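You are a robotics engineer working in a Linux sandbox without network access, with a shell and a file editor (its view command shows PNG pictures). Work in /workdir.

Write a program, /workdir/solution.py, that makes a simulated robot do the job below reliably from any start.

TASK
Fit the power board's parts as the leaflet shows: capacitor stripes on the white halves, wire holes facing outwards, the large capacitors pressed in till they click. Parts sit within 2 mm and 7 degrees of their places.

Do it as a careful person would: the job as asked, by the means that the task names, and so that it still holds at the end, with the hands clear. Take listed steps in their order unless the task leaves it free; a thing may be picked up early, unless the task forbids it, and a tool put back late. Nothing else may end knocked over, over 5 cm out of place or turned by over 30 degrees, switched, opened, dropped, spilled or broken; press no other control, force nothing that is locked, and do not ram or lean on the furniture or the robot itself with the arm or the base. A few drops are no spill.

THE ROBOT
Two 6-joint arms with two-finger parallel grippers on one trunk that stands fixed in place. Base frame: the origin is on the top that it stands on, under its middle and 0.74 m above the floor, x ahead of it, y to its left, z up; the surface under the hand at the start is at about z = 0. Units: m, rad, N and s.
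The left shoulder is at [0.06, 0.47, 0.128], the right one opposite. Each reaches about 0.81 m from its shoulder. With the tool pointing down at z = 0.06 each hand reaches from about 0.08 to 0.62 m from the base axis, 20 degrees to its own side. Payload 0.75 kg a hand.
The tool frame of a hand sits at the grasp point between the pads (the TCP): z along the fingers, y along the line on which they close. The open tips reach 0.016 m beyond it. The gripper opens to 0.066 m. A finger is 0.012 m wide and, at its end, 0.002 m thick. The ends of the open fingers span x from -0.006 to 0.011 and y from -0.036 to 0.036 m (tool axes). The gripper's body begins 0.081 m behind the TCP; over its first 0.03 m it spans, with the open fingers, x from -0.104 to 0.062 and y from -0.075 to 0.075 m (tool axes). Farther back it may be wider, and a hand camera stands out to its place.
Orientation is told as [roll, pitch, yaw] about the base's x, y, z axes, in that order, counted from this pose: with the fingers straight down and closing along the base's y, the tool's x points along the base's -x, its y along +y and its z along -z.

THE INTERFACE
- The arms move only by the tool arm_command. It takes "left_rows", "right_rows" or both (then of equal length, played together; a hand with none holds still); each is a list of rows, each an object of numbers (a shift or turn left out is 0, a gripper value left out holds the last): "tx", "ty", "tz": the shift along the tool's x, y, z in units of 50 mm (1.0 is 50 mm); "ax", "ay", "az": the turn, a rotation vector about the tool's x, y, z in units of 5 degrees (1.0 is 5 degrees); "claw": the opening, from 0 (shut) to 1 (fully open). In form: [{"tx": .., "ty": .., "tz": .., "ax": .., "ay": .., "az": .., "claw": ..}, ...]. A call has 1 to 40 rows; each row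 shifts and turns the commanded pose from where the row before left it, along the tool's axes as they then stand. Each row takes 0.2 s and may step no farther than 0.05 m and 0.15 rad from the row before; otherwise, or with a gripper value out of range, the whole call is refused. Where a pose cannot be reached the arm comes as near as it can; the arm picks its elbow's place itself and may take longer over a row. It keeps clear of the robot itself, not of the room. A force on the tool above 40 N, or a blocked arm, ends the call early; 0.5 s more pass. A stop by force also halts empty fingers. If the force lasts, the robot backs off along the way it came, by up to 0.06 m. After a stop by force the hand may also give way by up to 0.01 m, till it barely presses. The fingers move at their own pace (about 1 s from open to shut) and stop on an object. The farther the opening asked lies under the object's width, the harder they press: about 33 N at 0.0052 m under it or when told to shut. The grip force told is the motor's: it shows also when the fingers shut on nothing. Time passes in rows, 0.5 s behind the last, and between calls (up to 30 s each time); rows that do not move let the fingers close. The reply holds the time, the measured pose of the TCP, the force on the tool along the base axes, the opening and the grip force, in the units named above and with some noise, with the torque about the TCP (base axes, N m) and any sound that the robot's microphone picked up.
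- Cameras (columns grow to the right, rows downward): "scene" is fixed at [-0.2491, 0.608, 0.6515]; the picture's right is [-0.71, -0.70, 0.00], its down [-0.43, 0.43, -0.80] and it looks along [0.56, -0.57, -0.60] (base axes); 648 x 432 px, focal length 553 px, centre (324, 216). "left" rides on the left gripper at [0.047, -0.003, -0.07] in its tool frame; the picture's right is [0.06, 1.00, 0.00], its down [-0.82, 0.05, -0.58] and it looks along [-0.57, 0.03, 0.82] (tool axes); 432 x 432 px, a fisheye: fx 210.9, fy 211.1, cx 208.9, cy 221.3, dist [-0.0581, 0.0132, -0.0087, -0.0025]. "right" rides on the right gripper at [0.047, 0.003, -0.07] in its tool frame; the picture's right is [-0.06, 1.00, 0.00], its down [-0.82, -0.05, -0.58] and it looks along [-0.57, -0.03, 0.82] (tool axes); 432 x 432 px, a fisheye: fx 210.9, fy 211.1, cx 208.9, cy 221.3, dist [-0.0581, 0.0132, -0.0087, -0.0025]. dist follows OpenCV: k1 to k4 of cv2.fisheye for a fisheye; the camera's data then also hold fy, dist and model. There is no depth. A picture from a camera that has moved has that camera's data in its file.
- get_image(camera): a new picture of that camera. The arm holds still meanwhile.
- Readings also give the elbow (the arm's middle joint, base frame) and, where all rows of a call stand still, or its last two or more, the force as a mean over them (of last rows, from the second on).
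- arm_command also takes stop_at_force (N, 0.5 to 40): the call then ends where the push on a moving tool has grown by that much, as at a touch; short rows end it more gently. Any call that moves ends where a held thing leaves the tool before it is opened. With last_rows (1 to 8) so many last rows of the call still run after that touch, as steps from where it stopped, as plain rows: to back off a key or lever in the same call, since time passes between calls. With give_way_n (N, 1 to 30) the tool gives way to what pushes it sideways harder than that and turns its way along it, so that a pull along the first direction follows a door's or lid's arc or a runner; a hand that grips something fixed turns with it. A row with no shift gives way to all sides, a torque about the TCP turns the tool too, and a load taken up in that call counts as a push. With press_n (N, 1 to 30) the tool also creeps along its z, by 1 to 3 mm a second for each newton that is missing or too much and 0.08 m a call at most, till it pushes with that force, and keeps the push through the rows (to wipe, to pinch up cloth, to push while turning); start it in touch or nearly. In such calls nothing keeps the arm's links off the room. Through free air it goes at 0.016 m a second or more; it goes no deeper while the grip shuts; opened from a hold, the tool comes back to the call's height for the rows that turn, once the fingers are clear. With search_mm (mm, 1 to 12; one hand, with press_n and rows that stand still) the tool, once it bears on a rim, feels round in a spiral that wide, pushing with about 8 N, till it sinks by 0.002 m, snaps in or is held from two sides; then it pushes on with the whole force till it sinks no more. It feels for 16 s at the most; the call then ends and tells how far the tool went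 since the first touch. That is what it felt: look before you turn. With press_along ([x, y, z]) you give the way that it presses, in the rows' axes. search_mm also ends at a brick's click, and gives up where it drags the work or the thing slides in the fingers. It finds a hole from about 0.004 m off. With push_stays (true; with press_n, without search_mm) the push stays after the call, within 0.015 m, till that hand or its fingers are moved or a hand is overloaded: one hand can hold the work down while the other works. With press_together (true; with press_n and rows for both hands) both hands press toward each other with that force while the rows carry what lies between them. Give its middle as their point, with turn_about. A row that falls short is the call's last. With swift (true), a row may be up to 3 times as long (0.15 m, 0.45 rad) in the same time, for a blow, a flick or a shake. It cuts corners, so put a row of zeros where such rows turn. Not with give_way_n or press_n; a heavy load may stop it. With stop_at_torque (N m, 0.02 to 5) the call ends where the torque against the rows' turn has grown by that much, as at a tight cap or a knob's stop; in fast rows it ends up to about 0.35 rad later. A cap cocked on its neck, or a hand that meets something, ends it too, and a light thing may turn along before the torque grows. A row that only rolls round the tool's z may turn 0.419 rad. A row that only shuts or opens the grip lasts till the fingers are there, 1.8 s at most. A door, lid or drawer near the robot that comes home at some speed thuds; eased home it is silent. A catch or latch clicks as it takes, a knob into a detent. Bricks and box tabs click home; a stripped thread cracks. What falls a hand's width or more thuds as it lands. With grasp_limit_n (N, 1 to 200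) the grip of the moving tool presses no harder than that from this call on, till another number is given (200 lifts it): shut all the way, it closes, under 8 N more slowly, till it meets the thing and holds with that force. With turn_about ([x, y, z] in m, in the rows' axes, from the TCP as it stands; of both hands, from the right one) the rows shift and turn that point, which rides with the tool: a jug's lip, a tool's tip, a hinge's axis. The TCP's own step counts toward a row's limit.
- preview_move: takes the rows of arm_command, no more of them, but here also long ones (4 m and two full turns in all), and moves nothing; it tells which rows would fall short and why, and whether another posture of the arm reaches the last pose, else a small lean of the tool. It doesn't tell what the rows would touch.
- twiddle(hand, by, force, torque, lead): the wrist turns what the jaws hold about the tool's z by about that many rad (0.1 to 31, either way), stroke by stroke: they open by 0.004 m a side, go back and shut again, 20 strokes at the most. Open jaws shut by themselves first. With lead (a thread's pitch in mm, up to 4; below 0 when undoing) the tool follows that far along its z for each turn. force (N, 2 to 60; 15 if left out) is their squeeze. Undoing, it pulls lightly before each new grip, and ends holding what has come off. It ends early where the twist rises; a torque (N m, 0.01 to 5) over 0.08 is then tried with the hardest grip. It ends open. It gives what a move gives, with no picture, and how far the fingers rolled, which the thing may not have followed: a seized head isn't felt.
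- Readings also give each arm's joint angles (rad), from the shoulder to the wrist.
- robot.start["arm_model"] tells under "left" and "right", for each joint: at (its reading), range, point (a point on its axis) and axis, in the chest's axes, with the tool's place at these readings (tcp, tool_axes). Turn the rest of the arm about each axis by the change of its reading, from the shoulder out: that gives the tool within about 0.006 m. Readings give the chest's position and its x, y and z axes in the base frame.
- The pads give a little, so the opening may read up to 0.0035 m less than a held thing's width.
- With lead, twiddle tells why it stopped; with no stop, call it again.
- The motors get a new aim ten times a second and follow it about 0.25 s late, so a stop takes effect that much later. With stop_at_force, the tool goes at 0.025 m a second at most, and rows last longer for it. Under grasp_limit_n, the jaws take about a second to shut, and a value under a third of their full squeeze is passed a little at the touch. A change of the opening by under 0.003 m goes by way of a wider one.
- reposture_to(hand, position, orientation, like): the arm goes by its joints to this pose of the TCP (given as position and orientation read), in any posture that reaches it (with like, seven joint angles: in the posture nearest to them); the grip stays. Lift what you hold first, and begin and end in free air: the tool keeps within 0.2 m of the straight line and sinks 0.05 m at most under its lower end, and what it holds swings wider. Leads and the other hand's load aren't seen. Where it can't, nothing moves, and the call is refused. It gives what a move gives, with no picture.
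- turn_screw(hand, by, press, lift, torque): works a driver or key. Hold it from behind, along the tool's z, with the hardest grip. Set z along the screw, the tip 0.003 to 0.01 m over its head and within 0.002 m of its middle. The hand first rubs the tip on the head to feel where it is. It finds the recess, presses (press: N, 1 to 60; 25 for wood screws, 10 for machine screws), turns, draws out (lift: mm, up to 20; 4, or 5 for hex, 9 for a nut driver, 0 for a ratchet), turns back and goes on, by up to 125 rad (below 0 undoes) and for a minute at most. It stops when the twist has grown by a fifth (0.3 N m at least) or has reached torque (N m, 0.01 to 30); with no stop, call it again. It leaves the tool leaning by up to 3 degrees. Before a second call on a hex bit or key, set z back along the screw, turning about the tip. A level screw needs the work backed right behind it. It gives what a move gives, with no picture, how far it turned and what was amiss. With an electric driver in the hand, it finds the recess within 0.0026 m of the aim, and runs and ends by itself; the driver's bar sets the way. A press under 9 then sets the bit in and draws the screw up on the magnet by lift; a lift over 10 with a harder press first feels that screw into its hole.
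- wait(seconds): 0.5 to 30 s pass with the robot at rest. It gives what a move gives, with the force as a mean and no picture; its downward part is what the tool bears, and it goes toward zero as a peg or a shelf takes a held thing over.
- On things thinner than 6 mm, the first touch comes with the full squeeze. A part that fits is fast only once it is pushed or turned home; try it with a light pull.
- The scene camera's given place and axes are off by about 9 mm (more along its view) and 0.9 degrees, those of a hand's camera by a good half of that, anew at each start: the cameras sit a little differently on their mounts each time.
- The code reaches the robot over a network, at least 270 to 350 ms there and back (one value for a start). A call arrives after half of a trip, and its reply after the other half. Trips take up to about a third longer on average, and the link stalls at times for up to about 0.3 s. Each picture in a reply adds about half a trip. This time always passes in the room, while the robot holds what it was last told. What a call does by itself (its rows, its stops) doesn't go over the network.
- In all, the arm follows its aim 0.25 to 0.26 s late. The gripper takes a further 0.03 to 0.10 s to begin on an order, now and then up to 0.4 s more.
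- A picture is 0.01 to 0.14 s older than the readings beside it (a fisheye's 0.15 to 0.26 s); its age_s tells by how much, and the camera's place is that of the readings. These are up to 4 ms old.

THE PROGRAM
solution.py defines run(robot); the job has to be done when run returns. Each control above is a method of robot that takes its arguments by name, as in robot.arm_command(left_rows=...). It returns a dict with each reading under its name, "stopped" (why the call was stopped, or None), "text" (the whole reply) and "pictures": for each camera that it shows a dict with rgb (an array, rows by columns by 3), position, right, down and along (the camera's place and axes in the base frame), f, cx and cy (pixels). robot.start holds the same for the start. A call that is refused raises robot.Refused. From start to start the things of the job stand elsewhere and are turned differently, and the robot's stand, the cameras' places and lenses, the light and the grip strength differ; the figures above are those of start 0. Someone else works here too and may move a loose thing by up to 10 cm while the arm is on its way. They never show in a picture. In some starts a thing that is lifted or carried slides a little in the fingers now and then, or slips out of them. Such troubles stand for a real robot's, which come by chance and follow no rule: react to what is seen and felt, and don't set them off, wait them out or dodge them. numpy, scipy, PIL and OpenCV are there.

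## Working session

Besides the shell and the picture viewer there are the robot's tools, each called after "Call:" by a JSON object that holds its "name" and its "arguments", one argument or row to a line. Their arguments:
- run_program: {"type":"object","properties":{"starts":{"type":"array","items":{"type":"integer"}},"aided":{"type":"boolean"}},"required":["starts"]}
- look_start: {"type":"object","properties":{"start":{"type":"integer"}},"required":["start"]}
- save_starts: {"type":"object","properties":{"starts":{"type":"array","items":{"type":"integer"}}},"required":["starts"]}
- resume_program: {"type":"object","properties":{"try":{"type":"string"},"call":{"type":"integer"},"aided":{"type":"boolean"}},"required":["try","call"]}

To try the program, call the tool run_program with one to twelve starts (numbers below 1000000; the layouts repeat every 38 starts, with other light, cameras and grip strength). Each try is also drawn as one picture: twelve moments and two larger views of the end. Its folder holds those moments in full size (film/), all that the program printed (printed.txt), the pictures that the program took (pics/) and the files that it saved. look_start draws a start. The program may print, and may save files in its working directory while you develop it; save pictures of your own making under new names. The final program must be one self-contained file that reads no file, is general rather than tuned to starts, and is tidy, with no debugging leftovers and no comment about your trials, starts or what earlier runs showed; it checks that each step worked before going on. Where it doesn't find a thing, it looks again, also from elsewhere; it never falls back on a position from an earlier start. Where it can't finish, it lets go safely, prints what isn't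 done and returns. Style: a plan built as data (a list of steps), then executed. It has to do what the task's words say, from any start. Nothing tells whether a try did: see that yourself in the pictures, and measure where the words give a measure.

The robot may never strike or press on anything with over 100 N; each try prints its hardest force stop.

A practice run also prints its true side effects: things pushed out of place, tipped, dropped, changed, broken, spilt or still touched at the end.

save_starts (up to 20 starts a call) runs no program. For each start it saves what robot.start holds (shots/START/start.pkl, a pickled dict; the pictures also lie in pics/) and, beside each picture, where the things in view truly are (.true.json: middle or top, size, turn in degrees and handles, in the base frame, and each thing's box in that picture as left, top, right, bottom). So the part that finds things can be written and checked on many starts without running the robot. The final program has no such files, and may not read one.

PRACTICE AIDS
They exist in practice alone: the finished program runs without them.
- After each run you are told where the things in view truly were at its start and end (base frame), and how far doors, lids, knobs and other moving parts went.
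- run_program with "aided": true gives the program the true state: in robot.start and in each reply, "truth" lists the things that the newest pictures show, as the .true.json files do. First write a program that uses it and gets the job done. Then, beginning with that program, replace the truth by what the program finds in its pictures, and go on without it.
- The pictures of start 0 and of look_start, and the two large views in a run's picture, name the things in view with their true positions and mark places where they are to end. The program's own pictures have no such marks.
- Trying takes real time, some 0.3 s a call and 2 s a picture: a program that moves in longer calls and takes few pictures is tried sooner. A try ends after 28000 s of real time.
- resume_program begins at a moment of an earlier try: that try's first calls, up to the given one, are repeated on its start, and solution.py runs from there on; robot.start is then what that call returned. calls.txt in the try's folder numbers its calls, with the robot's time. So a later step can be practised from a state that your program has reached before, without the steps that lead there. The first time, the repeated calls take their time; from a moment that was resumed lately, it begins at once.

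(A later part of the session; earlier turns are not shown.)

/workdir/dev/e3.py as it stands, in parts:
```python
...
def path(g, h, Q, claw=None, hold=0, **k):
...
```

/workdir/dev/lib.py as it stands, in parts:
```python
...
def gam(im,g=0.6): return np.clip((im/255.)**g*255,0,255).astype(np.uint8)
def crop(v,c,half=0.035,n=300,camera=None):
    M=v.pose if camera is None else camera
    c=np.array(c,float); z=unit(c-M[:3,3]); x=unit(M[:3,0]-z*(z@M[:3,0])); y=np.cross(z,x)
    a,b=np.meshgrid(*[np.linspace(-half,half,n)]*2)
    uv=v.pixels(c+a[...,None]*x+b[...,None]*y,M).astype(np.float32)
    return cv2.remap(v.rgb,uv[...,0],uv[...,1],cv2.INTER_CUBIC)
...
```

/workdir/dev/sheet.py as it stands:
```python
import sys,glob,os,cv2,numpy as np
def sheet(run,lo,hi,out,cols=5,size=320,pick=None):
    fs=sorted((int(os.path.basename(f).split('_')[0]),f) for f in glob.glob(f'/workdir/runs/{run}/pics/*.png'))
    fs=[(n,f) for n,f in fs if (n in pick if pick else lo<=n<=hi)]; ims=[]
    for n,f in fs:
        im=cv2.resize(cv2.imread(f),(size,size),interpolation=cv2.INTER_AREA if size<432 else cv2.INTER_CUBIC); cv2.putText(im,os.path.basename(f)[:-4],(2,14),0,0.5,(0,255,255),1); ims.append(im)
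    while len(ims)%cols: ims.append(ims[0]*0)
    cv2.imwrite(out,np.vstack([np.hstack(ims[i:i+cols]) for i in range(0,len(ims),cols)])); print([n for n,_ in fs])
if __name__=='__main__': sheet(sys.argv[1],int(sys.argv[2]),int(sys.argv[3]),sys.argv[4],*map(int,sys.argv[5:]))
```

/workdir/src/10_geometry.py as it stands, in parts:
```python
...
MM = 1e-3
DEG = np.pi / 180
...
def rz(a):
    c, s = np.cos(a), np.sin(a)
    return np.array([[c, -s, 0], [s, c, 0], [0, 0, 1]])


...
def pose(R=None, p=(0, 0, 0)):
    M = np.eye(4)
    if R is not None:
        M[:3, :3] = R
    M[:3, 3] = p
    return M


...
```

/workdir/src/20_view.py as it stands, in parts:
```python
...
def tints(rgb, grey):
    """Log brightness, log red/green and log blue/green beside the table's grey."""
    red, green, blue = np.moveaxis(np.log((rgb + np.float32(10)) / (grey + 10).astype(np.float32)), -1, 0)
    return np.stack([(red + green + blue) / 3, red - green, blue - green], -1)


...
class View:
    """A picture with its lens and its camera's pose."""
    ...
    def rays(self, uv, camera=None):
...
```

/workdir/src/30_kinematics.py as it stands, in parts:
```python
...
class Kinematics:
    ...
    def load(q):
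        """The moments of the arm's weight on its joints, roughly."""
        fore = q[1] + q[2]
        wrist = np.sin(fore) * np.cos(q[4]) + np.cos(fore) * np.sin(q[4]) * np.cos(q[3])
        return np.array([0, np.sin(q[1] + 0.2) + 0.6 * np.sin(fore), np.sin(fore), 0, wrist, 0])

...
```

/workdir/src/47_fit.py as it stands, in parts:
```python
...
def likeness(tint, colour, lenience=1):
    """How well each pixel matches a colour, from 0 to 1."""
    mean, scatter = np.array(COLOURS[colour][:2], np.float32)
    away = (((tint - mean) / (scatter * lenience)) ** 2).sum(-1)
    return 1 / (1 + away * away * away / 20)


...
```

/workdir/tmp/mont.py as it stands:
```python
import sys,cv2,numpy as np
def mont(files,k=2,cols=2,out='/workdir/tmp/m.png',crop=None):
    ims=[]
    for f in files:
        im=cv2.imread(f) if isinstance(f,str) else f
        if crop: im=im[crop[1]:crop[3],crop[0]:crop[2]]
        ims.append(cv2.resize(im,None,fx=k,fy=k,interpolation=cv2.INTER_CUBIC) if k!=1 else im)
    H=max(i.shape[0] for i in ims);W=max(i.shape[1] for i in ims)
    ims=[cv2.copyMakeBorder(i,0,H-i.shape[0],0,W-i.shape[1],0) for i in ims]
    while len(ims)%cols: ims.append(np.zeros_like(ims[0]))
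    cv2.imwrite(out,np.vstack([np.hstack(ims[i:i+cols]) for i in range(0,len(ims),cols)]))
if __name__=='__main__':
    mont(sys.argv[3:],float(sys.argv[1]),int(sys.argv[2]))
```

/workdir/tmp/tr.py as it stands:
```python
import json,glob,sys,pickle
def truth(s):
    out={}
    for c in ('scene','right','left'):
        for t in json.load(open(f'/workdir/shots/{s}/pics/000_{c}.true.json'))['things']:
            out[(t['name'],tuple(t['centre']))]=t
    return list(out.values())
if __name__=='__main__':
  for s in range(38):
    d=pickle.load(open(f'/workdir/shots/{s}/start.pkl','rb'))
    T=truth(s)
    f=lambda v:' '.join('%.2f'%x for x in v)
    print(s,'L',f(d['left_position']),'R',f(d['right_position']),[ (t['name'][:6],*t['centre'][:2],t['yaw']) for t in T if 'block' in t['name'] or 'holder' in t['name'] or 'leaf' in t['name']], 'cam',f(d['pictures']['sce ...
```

View /workdir/tmp/b.png

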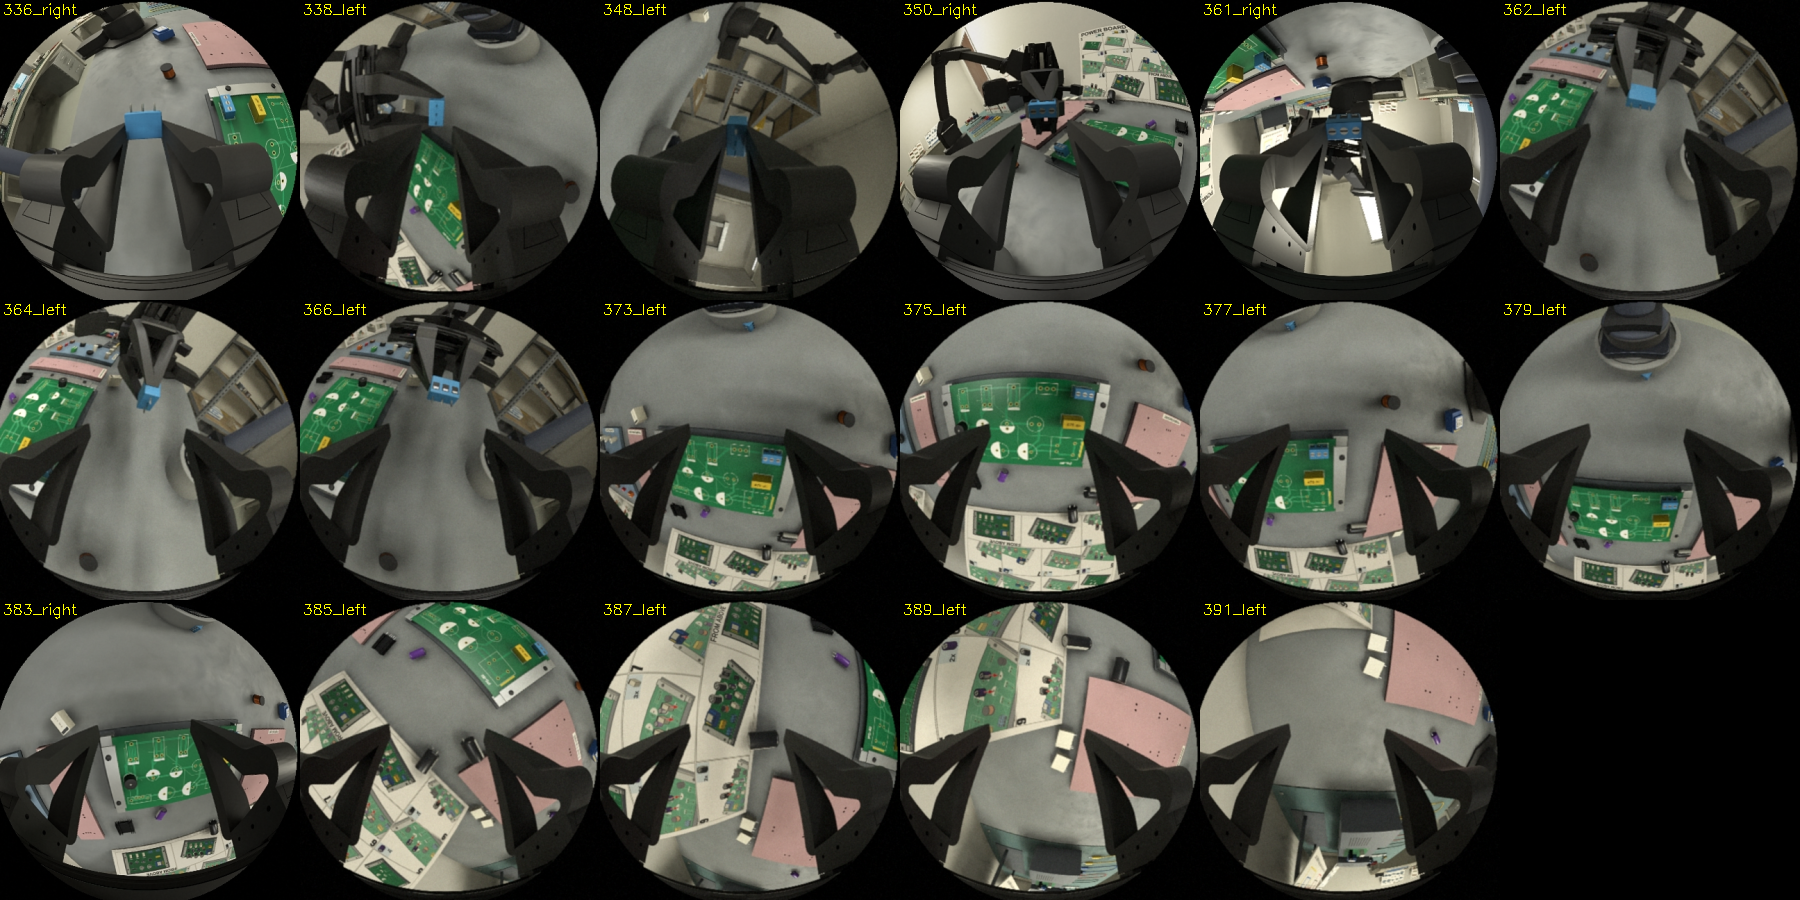

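```bash
cd /workdir/dev; cat dry.py lib.py; cat ../src/20_view.py | sed -n 1,75p
```

```text
from lib import *
import time
class Fake:
    class Refused(Exception): pass
    def __init__(s,start): s.start=start
    def reposture_to(s,**k): raise s.Refused()
def world(s):
    start=pickle.load(open(f'/workdir/shots/{s}/start.pkl','rb')); job=Job(Fake(start)); T=truth(s)
    for a in job.arms: a.at=a.aim=job.parking(a)
    b=[t for t in T if 'holder' in t['name']]
    b=b[0] if b else dict(centre=[0.28,0,0],yaw=-90)
    yaw=(b['yaw']+180)%180-180
    job.calibration=Calibration(job.arms,pose(rz(yaw*DEG),(*b['centre'][:2],BOARD_TOP)))
    job.blocks=together(box(*[(-x*500,x*500) for x in t['size'][:2]],(0,12)).at(pose(rz(t['yaw']*DEG),(*t['centre'][:2],0))) for t in T if 'parts block' in t['name'])
    job.move_board(job.board); rng=np.random.default_rng(s)
    for t in T:
        if t['name'] in KINDS and t['centre'][1]>-0.44:
            k=KINDS[t['name']]; R=rz(t['yaw']*DEG)
            if t['tilt']>45:
                h=t['foot_top_z'][1]-t['foot_top_z'][0]
                R=R@(rx(rng.choice([-1,1])*np.pi/2) if k.round or abs(h-k.size[1])<abs(h-k.size[0]) else ry(np.pi/2))
            floor=0.006 if t['tilt']<20 and t['foot_top_z'][0]>0.003 else 0.012 if t['foot_top_z'][0]>0.009 else 0
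            c=np.array([*t['centre'][:2],floor+k.lowest(R[None])[0]])
            job.parts.append(Part(k,pose(R,c-R@k.middle)))
    return job
if __name__=='__main__':
  for s in map(int,sys.argv[1:]):
    job=world(s); out=[]; t0=time.process_time()
    for place in job.places:
        ps=[p for p in job.parts if p.loose and p.kind.name==place.name]
        if not ps: out.append('-'); continue
        p=max(ps,key=lambda p:p.centre[1]); arm=job.nearest_arm(p.centre)
        vp=[next(job.viewpoints(arm,p.centre,d),None) is not None for d in (0.14,0.182)]
        route=Route(job,p,place.poses(job.board)); tag=''
        if (b:=job.block_under(p)):
            try: h,an=job.rocking_hold(Route(job,p),b); tag='W%s'%[round(a/DEG) for a in an]
            except Trouble as e: tag='W!!'
        ch=route.find()
        if not ch: tag+='NONE(%d) %s %s'%(len(route.starts()),p.kind.name,(p.centre/MM).round())
        else:
            h=ch[0]; q=h.arm.reach(route.rest@h.grasp.pose@STAND_OFF); w=find_way(h.arm,q,h.opening,hand(h.opening),job.scenery()+job.body(job.other(h.arm)))
            tag+='%d:%.0f'%(len(ch),ch[-1].cost)+('' if w else 'NOWAY')
        if not any(vp): tag+='NOVIEW'
        out.append(tag); p.fitted=True; p.pose=place.poses(job.board)[0]
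    print(s,*out,'cpu %.0f'%(time.process_time()-t0),flush=True)
import glob as _g, os as _o
_o.environ.setdefault('OPENBLAS_NUM_THREADS','1')
for _f in sorted(_g.glob('/workdir/src/*.py')): exec(compile(open(_f).read(),_f,'exec'))
import sys,glob,json,pickle
sys.path.insert(0,'/workdir/tmp')
from mont import mont
from tr import truth
np.set_printoptions(precision=3,suppress=True,linewidth=200)
def save(name,im,k=1):
    if k!=1: im=cv2.resize(im,None,fx=k,fy=k,interpolation=cv2.INTER_CUBIC)
    cv2.imwrite('/workdir/tmp/'+name+'.png',np.ascontiguousarray(im[...,::-1] if im.ndim==3 else im))
def load_old(run):
    L=pickle.load(open(f'/workdir/runs/{run}/log.pkl','rb')); out=[]; last=L['start']
    K={h:Kinematics(h,L['start']) for h in SIDE}
    for e in L['log']:
        if e['kind']=='pic':
            v=View(e['rep']['pictures'][e['cam']]); v.read=last; v.tag=e.get('tag'); v.truth=e['rep'].get('truth'); out.append(v); v.name=e['cam']
            if e['cam'] in K:
                v.arm=K[e['cam']]; v.joints=v.arm.nominal_joints(v.told@inverse(v.arm.told_mount)); v.opening=last[e['cam']+'_grip_width']
        else: last=e['rep']
    return L,K,out
def load(run):
    L=pickle.load(open(f'/workdir/runs/{run}/log.pkl','rb')); out=[]; last=L['start']
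    K={h:Kinematics(h,L['start']) for h in SIDE}
    files=sorted((f for f in glob.glob(f'/workdir/runs/{run}/pics/*.png') if not f.split('/')[-1].startswith('000_')),key=lambda f:int(f.split('/')[-1].split('_')[0]))
    for h in K:
        if 'errors' in L['extra']: K[h].set_errors(L['extra']['errors'][h])
    for i,e in enumerate(L['log']):
        if e['kind']=='pic':
            p=e['rep']['pictures'][e['cam']]
            if p['rgb'] is None:
                f=files[len(out)]; assert e['cam'] in f; p={**p,'rgb':cv2.imread(f)[...,::-1]}
            v=View(p,K[e['cam']].grey if e['cam'] in K else None); v.read=last; v.tag=e.get('tag'); v.truth=e['rep'].get('truth'); out.append(v); v.name=e['cam']; v.call=i+1; v.hands=e.get('hands')
            if e['cam'] in K:
                v.arm=K[e['cam']]; v.joints=v.arm.nominal_joints(v.told@inverse(v.arm.told_mount)); v.opening=last[e['cam']+'_grip_width']; v.pose=v.arm.camera(v.joints)
        else: last=e['rep']
    return L,K,out
def gam(im,g=0.6): return np.clip((im/255.)**g*255,0,255).astype(np.uint8)
def crop(v,c,half=0.035,n=300,camera=None):
    M=v.pose if camera is None else camera
    c=np.array(c,float); z=unit(c-M[:3,3]); x=unit(M[:3,0]-z*(z@M[:3,0])); y=np.cross(z,x)
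    a,b=np.meshgrid(*[np.linspace(-half,half,n)]*2)
    uv=v.pixels(c+a[...,None]*x+b[...,None]*y,M).astype(np.float32)
    return cv2.remap(v.rgb,uv[...,0],uv[...,1],cv2.INTER_CUBIC)
def sheet(ims,cols,k=1): mont([np.ascontiguousarray(i[...,::-1]) for i in ims],k,cols)
def blockers_of(v):
    return fingers(round(v.opening,3)).at(v.arm.tool(v.joints)) if v.arm is not None else Solids()
def overlay(fits,n,i=0,k=3,plain=False):
    g=fits.glimpses[n]
    im=cv2.resize(gam(g.rgb),None,fx=k,fy=k,interpolation=cv2.INTER_CUBIC)
    if plain: return im
    import copy; f=copy.copy(fits); f.keep([i])
    _,R,eyes=f.stance(n); P,D,Ln,sorts,seen=f.kind.model.outline(eyes)
    X=(P-eyes[:,None])@R.transpose(0,2,1); uv,free=g.project(X)
    for p,s,t in zip(uv[0],(seen&free)[0],sorts[0]):
        if s: cv2.circle(im,tuple(int(x) for x in ((p+0.5)*k-0.5)*16),int(6*k),[(0,255,0),(255,0,0),(255,255,0),(0,255,255)][t],-1,cv2.LINE_AA,4)
    return im
def close_sets(runs=(7,11,21,22,23,25,4,36)):
    for run in runs:
        L,K,V=load(f'016_start{run}'); T={}
        for v in V:
            for t in v.truth or []: T[(t['name'],tuple(t['centre']))]=t
        for t in L['start']['truth']: T[(t['name'],tuple(t['centre']))]=t
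        for tag in dict.fromkeys(v.tag for v in V if isinstance(v.tag,tuple)):
            yield run,T[tag],[v for v in V if v.tag==tag],[v for v in V if v.tag in('survey','cal')]
def explain(f,i=0):
    import copy; f=copy.copy(f); f.keep([i]); s='prior %.0f'%-(f.firmness*f.strayed**2).sum()
    for n,g in enumerate(f.glimpses):
        h,_,uv,nr,lk,l,sort=g.edge_points(*f.stance(n)); _,d,w=g.pair(uv,nr,lk); fo=w*np.exp(-d**2)
        h,uv,c,a=g.surface_points(*f.stance(n)); x,y=np.rint(uv).astype(int).T
        s+=' |'+''.join(' %s %.0f/%.0f'%('FCMP'[j],(fo*l)[sort==j].sum(),l[sort==j].sum()) for j in range(4))+' col %.0f/%.0f'%((a*g.matches[c,y,x]).sum(),(a*TELLING[c]).sum())
    print('%.0f'%f.score[0],s,(f.strayed[0,9:]/MM).round(1))
def blockers_of(v):
    if v.arm is None: return Solids()
    B=(fingers(round(v.opening,3))+PALM[[0,2,3]]).at(v.arm.tool(v.joints))
    for h,(M,o,q) in (v.hands or {}).items():
        if h!=v.name: B=B+together(v.others[h].bodies(q,hand(round(o,3))))
    return B+POST+together(k.base for k in v.others.values())+v.arm.bodies(v.joints,Solids())[1]
_load=load
def load(run):
    L,K,V=_load(run)
    for v in V: v.others=K; v.blockers=blockers_of(v)
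    return L,K,V
def kept(run):
    L,K,V=load(run); by={v.call:v for v in V}; out=[]
    for what,call,p in L['extra'].get('kept',[]):
        if not isinstance(p,dict) or 'glimpses' not in p: continue
        def make(p=p):
            G=[]
            for c,P,B,centre,radius,slide,frame,swayed,*more in p['glimpses']:
                v=by[c]; v.pose=P; v.blockers=Solids(*(b.astype(float) for b in B)); v.clear=None; G.append(Glimpse(v,centre,radius,slide,frame,swayed,Solids(),*more)); G[-1].view=v
            f=Fits(KINDS[p['kind']],G,p['R'],p['centre'],[1]*6); f.strayed,f.firmness,f.score,f.share=p['strayed'],p['firmness'],p['score'],p['share']; return f
        out.append((what,by[p['glimpses'][0][0]].read['clock'],p['kind'],make))
    return L,K,V,out
def fit(im,n=260): return cv2.resize(im,(n,n),interpolation=cv2.INTER_AREA)

# ---------------------------------------------------------------- pictures

def tints(rgb, grey):
    """Log brightness, log red/green and log blue/green beside the table's grey."""
    red, green, blue = np.moveaxis(np.log((rgb + np.float32(10)) / (grey + 10).astype(np.float32)), -1, 0)
    return np.stack([(red + green + blue) / 3, red - green, blue - green], -1)


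def table_grey(rgb, usual=None):
    """The colour of the bare table in a picture. Without the camera's usual one, the table must fill much of it."""
    pixels = rgb[::5, ::5].reshape(-1, 3).astype(float)
    usual = np.median(pixels[pixels[:, 1] > 70], 0) if usual is None else usual
    plain = (abs(tints(pixels, usual)) < (0.35, 0.07, 0.07)).all(1)
    return np.median(pixels[plain], 0) if plain.sum() > 200 else usual


class View:
    """A picture with its lens and its camera's pose."""

    WIDEST = 1.35
    CIRCLE = 205

    def __init__(self, data, grey=None):
        self.rgb = np.asarray(data["rgb"], np.uint8)
        self.grey = table_grey(self.rgb, grey)
        self.focal = np.array([data["f"], data.get("fy", data["f"])])
        self.centre = np.array([data["cx"], data["cy"]])
        self.dist = np.array(data["dist"]) if data.get("model") == "fisheye" else None
        u, _, v = np.linalg.svd(np.array([data["right"], data["down"], data["along"]]).T)
        self.told = pose(u @ v, data["position"])
        self.pose = self.told
        self.arm = None
        self.joints = None
        self.blockers, self.clear = Solids(), None

    def _bent(self, t):
        u, k = t * t, self.dist
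        return t * (1 + u * (k[0] + u * (k[1] + u * (k[2] + u * k[3]))))

    def pixels(self, points, camera=None):
        camera = self.pose if camera is None else camera
        X = (points - camera[:3, 3]) @ camera[:3, :3]
        if self.dist is None:
            return X[..., :2] / np.maximum(X[..., 2:], 1e-6) * self.focal + self.centre
        r = np.maximum(np.hypot(X[..., 0], X[..., 1]), 1e-12)
        bent = self._bent(np.minimum(np.arctan2(r, X[..., 2]), self.WIDEST))
        return X[..., :2] * (bent / r)[..., None] * self.focal + self.centre

    def rays(self, uv, camera=None):
        camera = self.pose if camera is None else camera
        m = (np.asarray(uv, float) - self.centre) / self.focal
        r = np.maximum(np.hypot(m[..., 0], m[..., 1]), 1e-12)
        if self.dist is None:
            t = np.arctan(r)
        else:
            table = np.linspace(0, self.WIDEST, 400)
            t = np.interp(r, self._bent(table), table)
        local = np.concatenate([m * (np.sin(t) / r)[..., None], np.cos(t)[..., None]], -1)
        return local @ camera[:3, :3].T

    def shows(self, uv):
        """Whether these pixels lie in the picture and inside the lens' circle."""
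        inside = ((uv > 2) & (uv < np.array(self.rgb.shape[1::-1]) - 3)).all(-1)
        return inside if self.dist is None else inside & (np.linalg.norm(uv - self.centre, axis=-1) < self.CIRCLE)

    def block(self, solids):
        """Adds things that block the sight."""
        self.blockers, self.clear = self.blockers + solids, None

    def worth(self, points):
        """How good this picture is for points on the table: best from near by and from above, and unblocked."""
        if self.clear is None:
            uv = np.stack(np.meshgrid(*(np.arange(0, n, 4) + 1.5 for n in self.rgb.shape[1::-1])), -1)
            tall = self.blockers[self.blockers.bounds[1][:, 2] > 0.035]
```

```bash
cd /workdir; grep -n reposture runs/032_start126/calls.txt | head -20; python - <<'E'
import glob,os,json,numpy as np
fs=sorted((int(os.path.basename(f).split('_')[0]),f) for f in glob.glob('/workdir/runs/032_start126/pics/*_right.json'))
out=[]
for n,f in fs:
    d=json.load(open(f)); p=np.array(d['position'])
    if np.linalg.norm(p[:2]-(0.197,-0.22))<0.13 and p[2]<0.17: out.append(n)
print(out)
E
```

```text
1:1 0.9 s reposture_to
2:2 1.9 s reposture_to
618:618 1454.5 s reposture_to
619:619 1455.5 s reposture_to
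635:635 1491.4 s reposture_to
649:649 1524.2 s reposture_to
659:659 1546.4 s reposture_to
660:660 1547.5 s reposture_to
673:673 1579.1 s reposture_to
674:674 1580.2 s reposture_to
689:689 1614.7 s reposture_to
699:699 1637.2 s reposture_to
700:700 1638.2 s reposture_to
716:716 1674.2 s reposture_to
[293, 661, 663, 667, 669, 671, 679, 682, 685, 695, 697, 699, 709, 711, 713, 722, 724, 727, 736, 738, 740, 750, 752, 755, 763, 765, 768, 819, 823, 944, 994, 996, 998, 1021]
```

```bash
cd /workdir/dev; python - <<'E'
from sheet import sheet
sheet('032_start126',0,0,'/workdir/tmp/a.png',5,360,pick=[667,669,671,679,682,685,699,713,727,740,755,768,819,823,697])
E
python - <<'E'
from lib import *
import re
ims=[];pts=[]
for n in (373,377,379,383):
    f=glob.glob(f'/workdir/runs/032_start121/pics/{n}_*.png')[0]; d=json.load(open(f[:-3]+'json')); d['rgb']=cv2.imread(f)[...,::-1]; v=View(d)
    t=tints(v.rgb,v.grey); m=likeness(t,'sky')>0.5; m[130:]=0
    ys,xs=np.nonzero(m)
    if len(xs):
        r=v.rays([np.median(xs),np.median(ys)]); p=v.pose[:3,3]+r*(0.008-v.pose[2,3])/r[2]; print(n,(p/MM).round(),len(xs)); ims.append(gam(crop(v,p,0.05,400)))
cv2.imwrite('/workdir/tmp/b.png',np.hstack(ims)[...,::-1])
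E
```

```text
[667, 669, 671, 679, 682, 685, 697, 699, 713, 727, 740, 755, 768, 819, 823]
373 [50.  9.  8.] 171
377 [58. 11.  8.] 163
379 [52. 12.  8.] 115
383 [47. 35.  8.] 96
```

View /workdir/tmp/a.png

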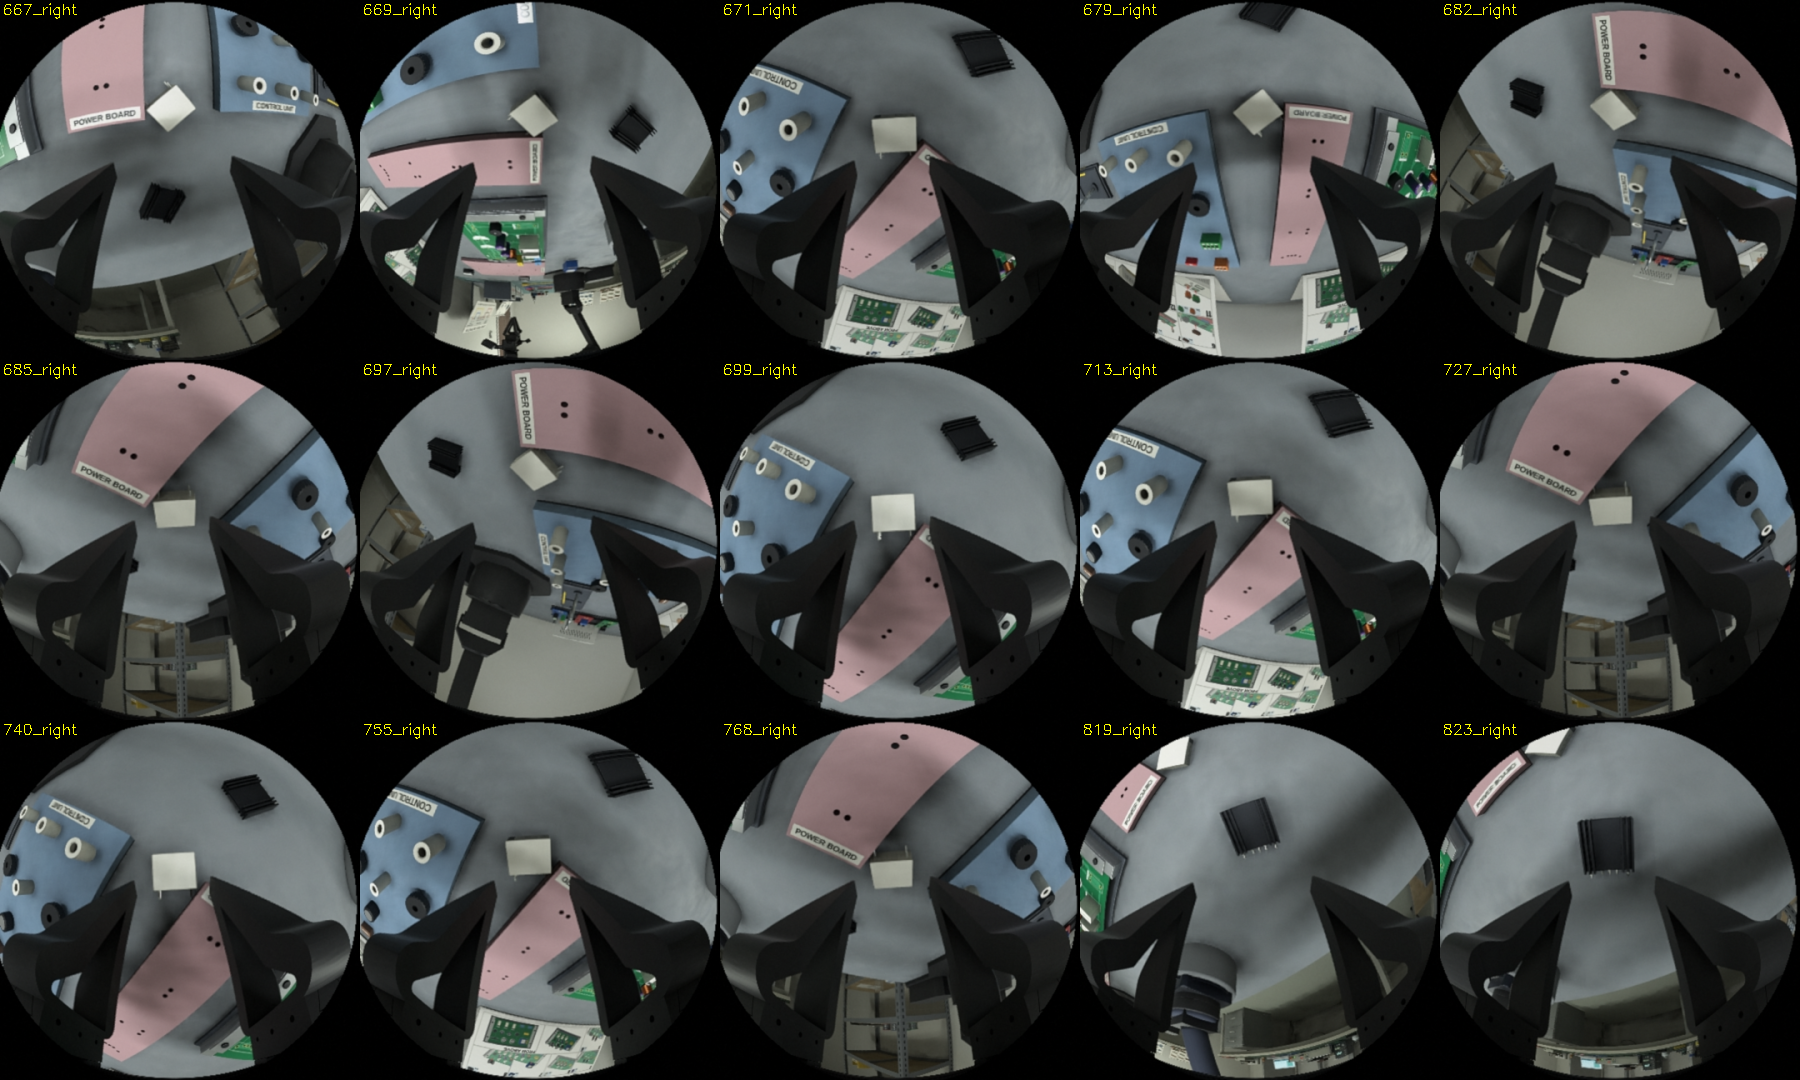

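View /workdir/tmp/b.png

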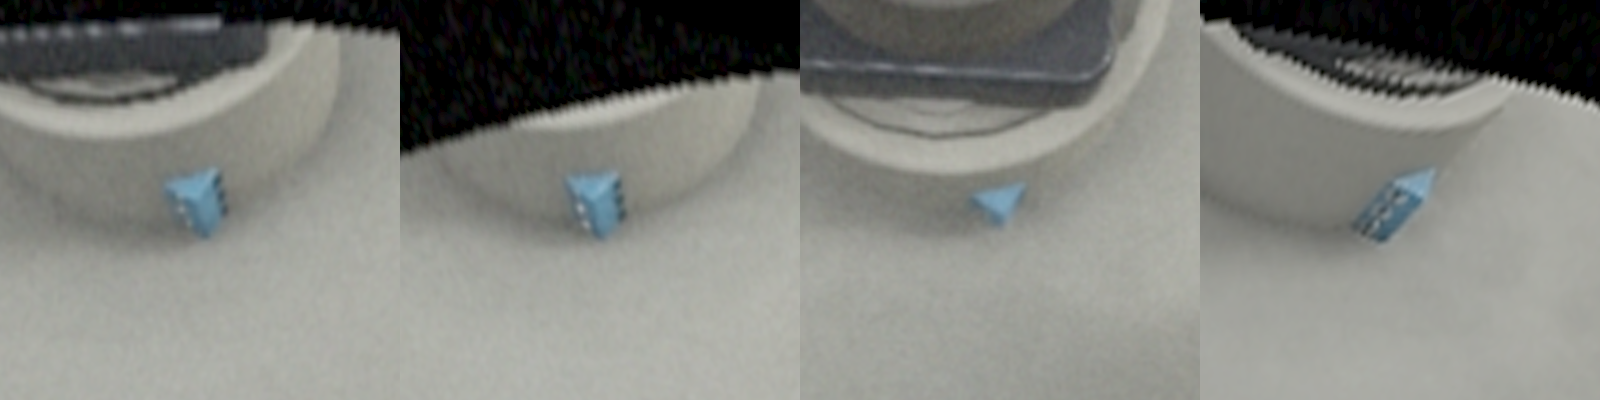

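```bash
cd /workdir/dev; python - <<'E'
from lib import *
for run in sorted(glob.glob('/workdir/runs/031_start*'))[:12]:
    L=pickle.load(open(run+'/log.pkl','rb')); s=int(run.split('start')[1])%38
    C=[p for w,c,p in L['extra']['kept'] if w=='scene'][0]['fixtures']
    T=[t for t in truth(s) if 'parts block' in t['name']]
    out=[]
    for c in C:
        if abs(c[:,2].max()-0.012)<1e-4:
            m=c[:4].mean(0)
            for t in T:
                if np.linalg.norm(m[:2]-t['centre'][:2])<0.04:
                    l=(c[:4]-t['centre'])@rz(t['yaw']*DEG); h=np.array(t['size'][:2])/2
                    out.append('%s %s lo %s hi %s'%(t['name'][:4],t['size'][:2],((-l.min(0)[:2]-h)/MM).round(),((l.max(0)[:2]-h)/MM).round()))
    print(s,*out)
E
grep -n -A75 "== fit the heat sink" ../runs/030_start42/trace.txt | grep -v -E "board q|surveyed|route" | cut -c1-210 | head -70; grep -n -A8 "^PINS" ../src/*.py | head -20; grep -n -B1 -A14 "^COLOURS" ../src/*.py; grep -n -A8 "^def likeness" ../src/*.py
```

```text
28
32 wide [0.205, 0.245] lo [8. 1.] hi [-1.  4.]
33
34 wide [0.205, 0.245] lo [3. 3.] hi [-1. -1.]
35
37 wide [0.205, 0.245] lo [-5. -6.] hi [14. 13.]
16
17 wide [0.205, 0.245] lo [3. 6.] hi [ 2. -4.]
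18 narr [0.06, 0.23] lo [  2. -14.] hi [5. 4.]
20 narr [0.06, 0.23] lo [ 4. -8.] hi [4. 1.]
21 wide [0.205, 0.245] lo [ 4. -1.] hi [-2.  3.]
22
220:1562  == fit the heat sink at (72, 42) mm of the board cpu 164
221-1573  examined heat sink 0.29 -> heat sink [ 277. -237.   30.] t0 foot 5.3 0.53 None
222-1573  support 22 steady [ 445. -191.   12.] t56 cpu 0.9
223-1573  rocking r(0,90,h10) way 95 [-38, 38] cpu 1.1
224-1582  spot 0.47 [-1.  1.  1.] [-0.4  0.5  0. ]
225-1588  closed r(0,90,h10) width 13.0/12.6
226-1588  support 22 steady [ 445. -191.   12.] t56 cpu 1.3
227-1598  touch [ 445.5 -191.3   15.8] F [-5.2, 8.9, 5.0]
228-1600  bear 20 [-33.3 122.4  16.9] [233.  133.4  -6.6] F32
229-1602  bear 22.0 [-133.5  120.3   -1.4] [281.2 -16.5   5.7] F32
230-1606  tip -38 False at -21 z2.9 w -0.3 0.8 2.7 7.0 F 32 14 18 21 M1.45
231-1609  support 42 cpu 0.5
232-1611  bear 19.45499824306992 [ 128.6 -103.8  -20.1] [290.7 -21.   10.4] F31
233-1617  STOPPED right stopped in row 2 (right hand): the force on the tool passed its limit at 40 N (the readings are from after the stop); the commanded pose is now the measured one
234-1617  STOPPED left stopped in row 2 (right hand): the force on the tool passed its limit at 40 N (the readings are from after the stop); the commanded pose is now the measured one
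235-1617  STOPPED right stopped in row 2 (right hand): the force on the tool passed its limit at 40 N (the readings are from after the stop); the commanded pose is now the measured one
236-1617  tip 38 True at 14 z5.9 w 0.2 0.0 0.2 0.0 1.0 0.5 F 31 27 24 24 29 6 M1.26
237-1625  free False 0.39/0.62 block [None, None] opening 13.5 12.7
238-1625  support 22 cpu 1.0
239-1627  bear 22.0 [-124.3  118.6  -14.9] [280.4 -19.2  10.4] F20
240-1634  STOPPED right stopped in row 2 (right hand): the force on the tool passed its limit at 42 N (the readings are from after the stop); the commanded pose is now the measured one
241-1634  STOPPED left stopped in row 2 (right hand): the force on the tool passed its limit at 42 N (the readings are from after the stop); the commanded pose is now the measured one
242-1635  STOPPED right stopped in row 2 (right hand): the force on the tool passed its limit at 42 N (the readings are from after the stop); the commanded pose is now the measured one
243-1636  tip -38 True at -21 z5.7 w 0.5 0.0 -0.3 -0.3 -0.3 -0.6 -0.8 -0.8 F 20 10 14 20 25 9 2 3 M0.79
244-1643  free False 0.09/0.85 block [None, None] opening 12.2 11.9
245-1643  support 42 cpu 0.6
246-1645  bear 19.494583114083675 [ 126.9 -104.8  -19.5] [291.3 -22.9  11.1] F21
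247-1648  STOPPED right stopped in row 1 (right hand): the force on the tool passed its limit at 40 N (the readings are from after the stop); the commanded pose is now the measured one
248-1648  STOPPED left stopped in row 1 (right hand): the force on the tool passed its limit at 40 N (the readings are from after the stop); the commanded pose is now the measured one
249-1650  STOPPED right stopped in row 1 (right hand): the force on the tool passed its limit at 40 N (the readings are from after the stop); the commanded pose is now the measured one
250-1651  tip 38 True at -5 z0.4 w -1.1 -1.1 -1.1 -1.1 -1.1 -1.1 F 21 31 31 -3 7 15 M1.07
251-1658  free False 0.10/0.61 block [None, None] opening 11.9 11.9
252-1659  bear 22.0 [ 130. -119.   -2.] [289.3 -24.9   6.7] F28
253-1660  STOPPED right stopped in row 1 (right hand): the force on the tool passed its limit at 40 N (the readings are from after the stop); the commanded pose is now the measured one
254-1660  STOPPED left stopped in row 1 (right hand): the force on the tool passed its limit at 40 N (the readings are from after the stop); the commanded pose is now the measured one
255-1662  STOPPED right stopped in row 1 (right hand): the force on the tool passed its limit at 40 N (the readings are from after the stop); the commanded pose is now the measured one
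256-1663  tip 0 True at 1 z-0.1 w -1.1 -1.4 -1.4 -1.4 F 28 9 -2 1 M0.77
257-1669  free False 0.19/0.79 block [None, None] opening 11.6 11.6
258-1674  TROUBLE the heat sink sticks in its block ['fit', 'advance', 'take', 'pull_out']
260-1785  examined heat sink 0.27 -> heat sink [ 275. -241.   31.] t0 foot 5.7 0.43 None
261-1785  support 23 cpu 1.0
262-1785  support 23 cpu 1.1
263-1785  support 23 cpu 0.9
264-1785  support 23 cpu 0.8
265-1785  support 23 cpu 1.1
266-1785  support 23 cpu 1.2
267-1785  support 23 cpu 1.1
268-1785  support 23 cpu 1.1
269-1785  rocking r(0,90,h10) way 87 [-38, 46] cpu 8.3
270-1802  spot 0.48 [-0.  0.  0.] [-0.1  0.1  0.9]
271-1808  closed r(0,90,h10) width 13.0/12.6
272-1808  support 22 cpu 1.1
273-1810  bear 22.0 [-124.6  129.8   -1. ] [290.5 -19.5   6.2] F28
274-1816  STOPPED right stopped in row 2 (right hand): the force on the tool passed its limit at 47 N (the readings are from after the stop); the commanded pose is now the measured one
275-1816  STOPPED left stopped in row 2 (right hand): the force on the tool passed its limit at 47 N (the readings are from after the stop); the commanded pose is now the measured one
276-1817  STOPPED right stopped in row 2 (right hand): the force on the tool passed its limit at 47 N (the readings are from after the stop); the commanded pose is now the measured one
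277-1818  tip -38 True at -27 z6.7 w 0.0 0.0 0.2 0.2 -0.3 -0.3 0.0 F 28 11 29 30 -5 -4 13 M0.83
278-1825  free False 0.29/0.71 block [None, None] opening 13.0 12.7
279-1825  support 42 cpu 0.8
280-1827  bear 16.512626097153284 [ 112.4 -113.6  -26.9] [303.3 -21.7  12.5] F20
281-1840  tip 46 True at 42 z21.7 w 0.0 0.0 0.0 0.0 0.0 1.0 1.3 -0.3 -0.6 0.0 0.0 F 20 26 20 26 22 22 39 3 3 7 14 M1.41
282-1847  free False 0.18/0.81 block [None, None] opening 13.0 12.4
283-1847  support 22 cpu 1.1
284-1850  bear 11.0 [-104.3  107.3  -38. ] [273.3 -11.2  38.1] F-5
285-1862  tip -38 True at -36 z13.4 w -0.6 -0.6 -0.6 -0.6 -0.8 -0.6 -0.6 -0.3 -0.6 -0.6 -0.6 F -5 4 -2 -3 -4 -5 -5 -4 0 -3 1 M0.54
286-1869  free False 0.30/0.63 block [None, None] opening 12.4 12.4
287-1869  support 42 cpu 0.8
288-1871  bear 12.492810221591503 [ 111.9 -105.3  -35.3] [336.1 -14.   31.1] F-4
289-1886  tip 46 True at 42 z21.9 w -0.6 -0.3 -0.3 -0.6 -0.6 -0.6 -0.3 0.0 -0.3 -0.3 0.0 0.0 F -4 4 4 -2 -4 -2 -2 3 12 4 4 12 M0.70
290-1893  free False 0.37/0.66 block [None, None] opening 13.0 12.4
../src/40_board.py:7:PINS = {
../src/40_board.py-8-    "film capacitor": [(-11.1, 0), (11.1, 0)],
../src/40_board.py-9-    "buzzer": [(-3.8, 0), (3.8, 0)],
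../src/40_board.py-10-    "screw terminal": [(-7.62, 0), (0, 0), (7.62, 0)],
../src/40_board.py-11-    "choke": [(-5, 0), (5, 0)],
../src/40_board.py-12-    "small capacitor": [(-3.75, 0), (3.75, 0)],
../src/40_board.py-13-    "power relay": [(-3.78, 11), (3.78, 11), (0, -11)],
../src/40_board.py-14-    "transformer": [(-12.5, -10), (-12.5, 10), (12.5, -5), (12.5, 5)],
../src/40_board.py-15-    "heat sink": [(-13.4, 0), (-5.45, -4), (0, -4), (5.45, -4), (13.4, 0)],
../src/45_models.py-14-# log blue/green, and how much it tells when it is found.
../src/45_models.py:15:COLOURS = {
../src/45_models.py-16-    "yellow": ((0.0, 0.14, -0.8), (0.6, 0.12, 0.35), 1.0),
../src/45_models.py-17-    "sky": ((-0.25, -0.42, 0.22), (0.55, 0.22, 0.12), 1.0),
../src/45_models.py-18-    "blue": ((-0.45, -0.35, 0.42), (0.55, 0.24, 0.2), 1.0),
../src/45_models.py-19-    "purple": ((-0.45, 0.38, 0.68), (0.55, 0.25, 0.35), 1.0),
../src/45_models.py-20-    "copper": ((-0.9, 0.58, -0.55), (0.65, 0.28, 0.33), 1.0),
../src/45_models.py-21-    "black": ((-1.4, 0.04, 0.0), (0.72, 0.2, 0.14), 0.7),
../src/45_models.py-22-    "cream": ((0.3, 0.035, -0.075), (0.6, 0.07, 0.06), 0.3),
../src/45_models.py-23-    "label": ((0.4, 0.02, -0.01), (0.35, 0.1, 0.1), 0.3),
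../src/45_models.py-24-    "pale": ((0.1, 0.02, -0.02), (0.45, 0.12, 0.12), 0.4),
../src/45_models.py-25-    "silver": ((0.05, 0.0, 0.0), (0.6, 0.1, 0.1), 0.4),
../src/45_models.py-26-    "bright": ((0.55, 0.03, -0.06), (0.26, 0.08, 0.08), 0.0),
../src/45_models.py-27-    "pink": ((0.15, 0.23, 0.0), (0.5, 0.075, 0.07), 0.0),
../src/45_models.py-28-    "steel blue": ((0.05, -0.14, 0.12), (0.5, 0.055, 0.06), 0.0),
../src/45_models.py-29-    "socket": ((-0.4, -0.03, 0.02), (1.1, 0.17, 0.11), 1.0),
../src/47_fit.py:9:def likeness(tint, colour, lenience=1):
../src/47_fit.py-10-    """How well each pixel matches a colour, from 0 to 1."""
../src/47_fit.py-11-    mean, scatter = np.array(COLOURS[colour][:2], np.float32)
../src/47_fit.py-12-    away = (((tint - mean) / (scatter * lenience)) ** 2).sum(-1)
../src/47_fit.py-13-    return 1 / (1 + away * away * away / 20)
../src/47_fit.py-14-
../src/47_fit.py-15-
../src/47_fit.py-16-def turns(vectors):
../src/47_fit.py-17-    """The rotation matrices of many rotation vectors."""
```

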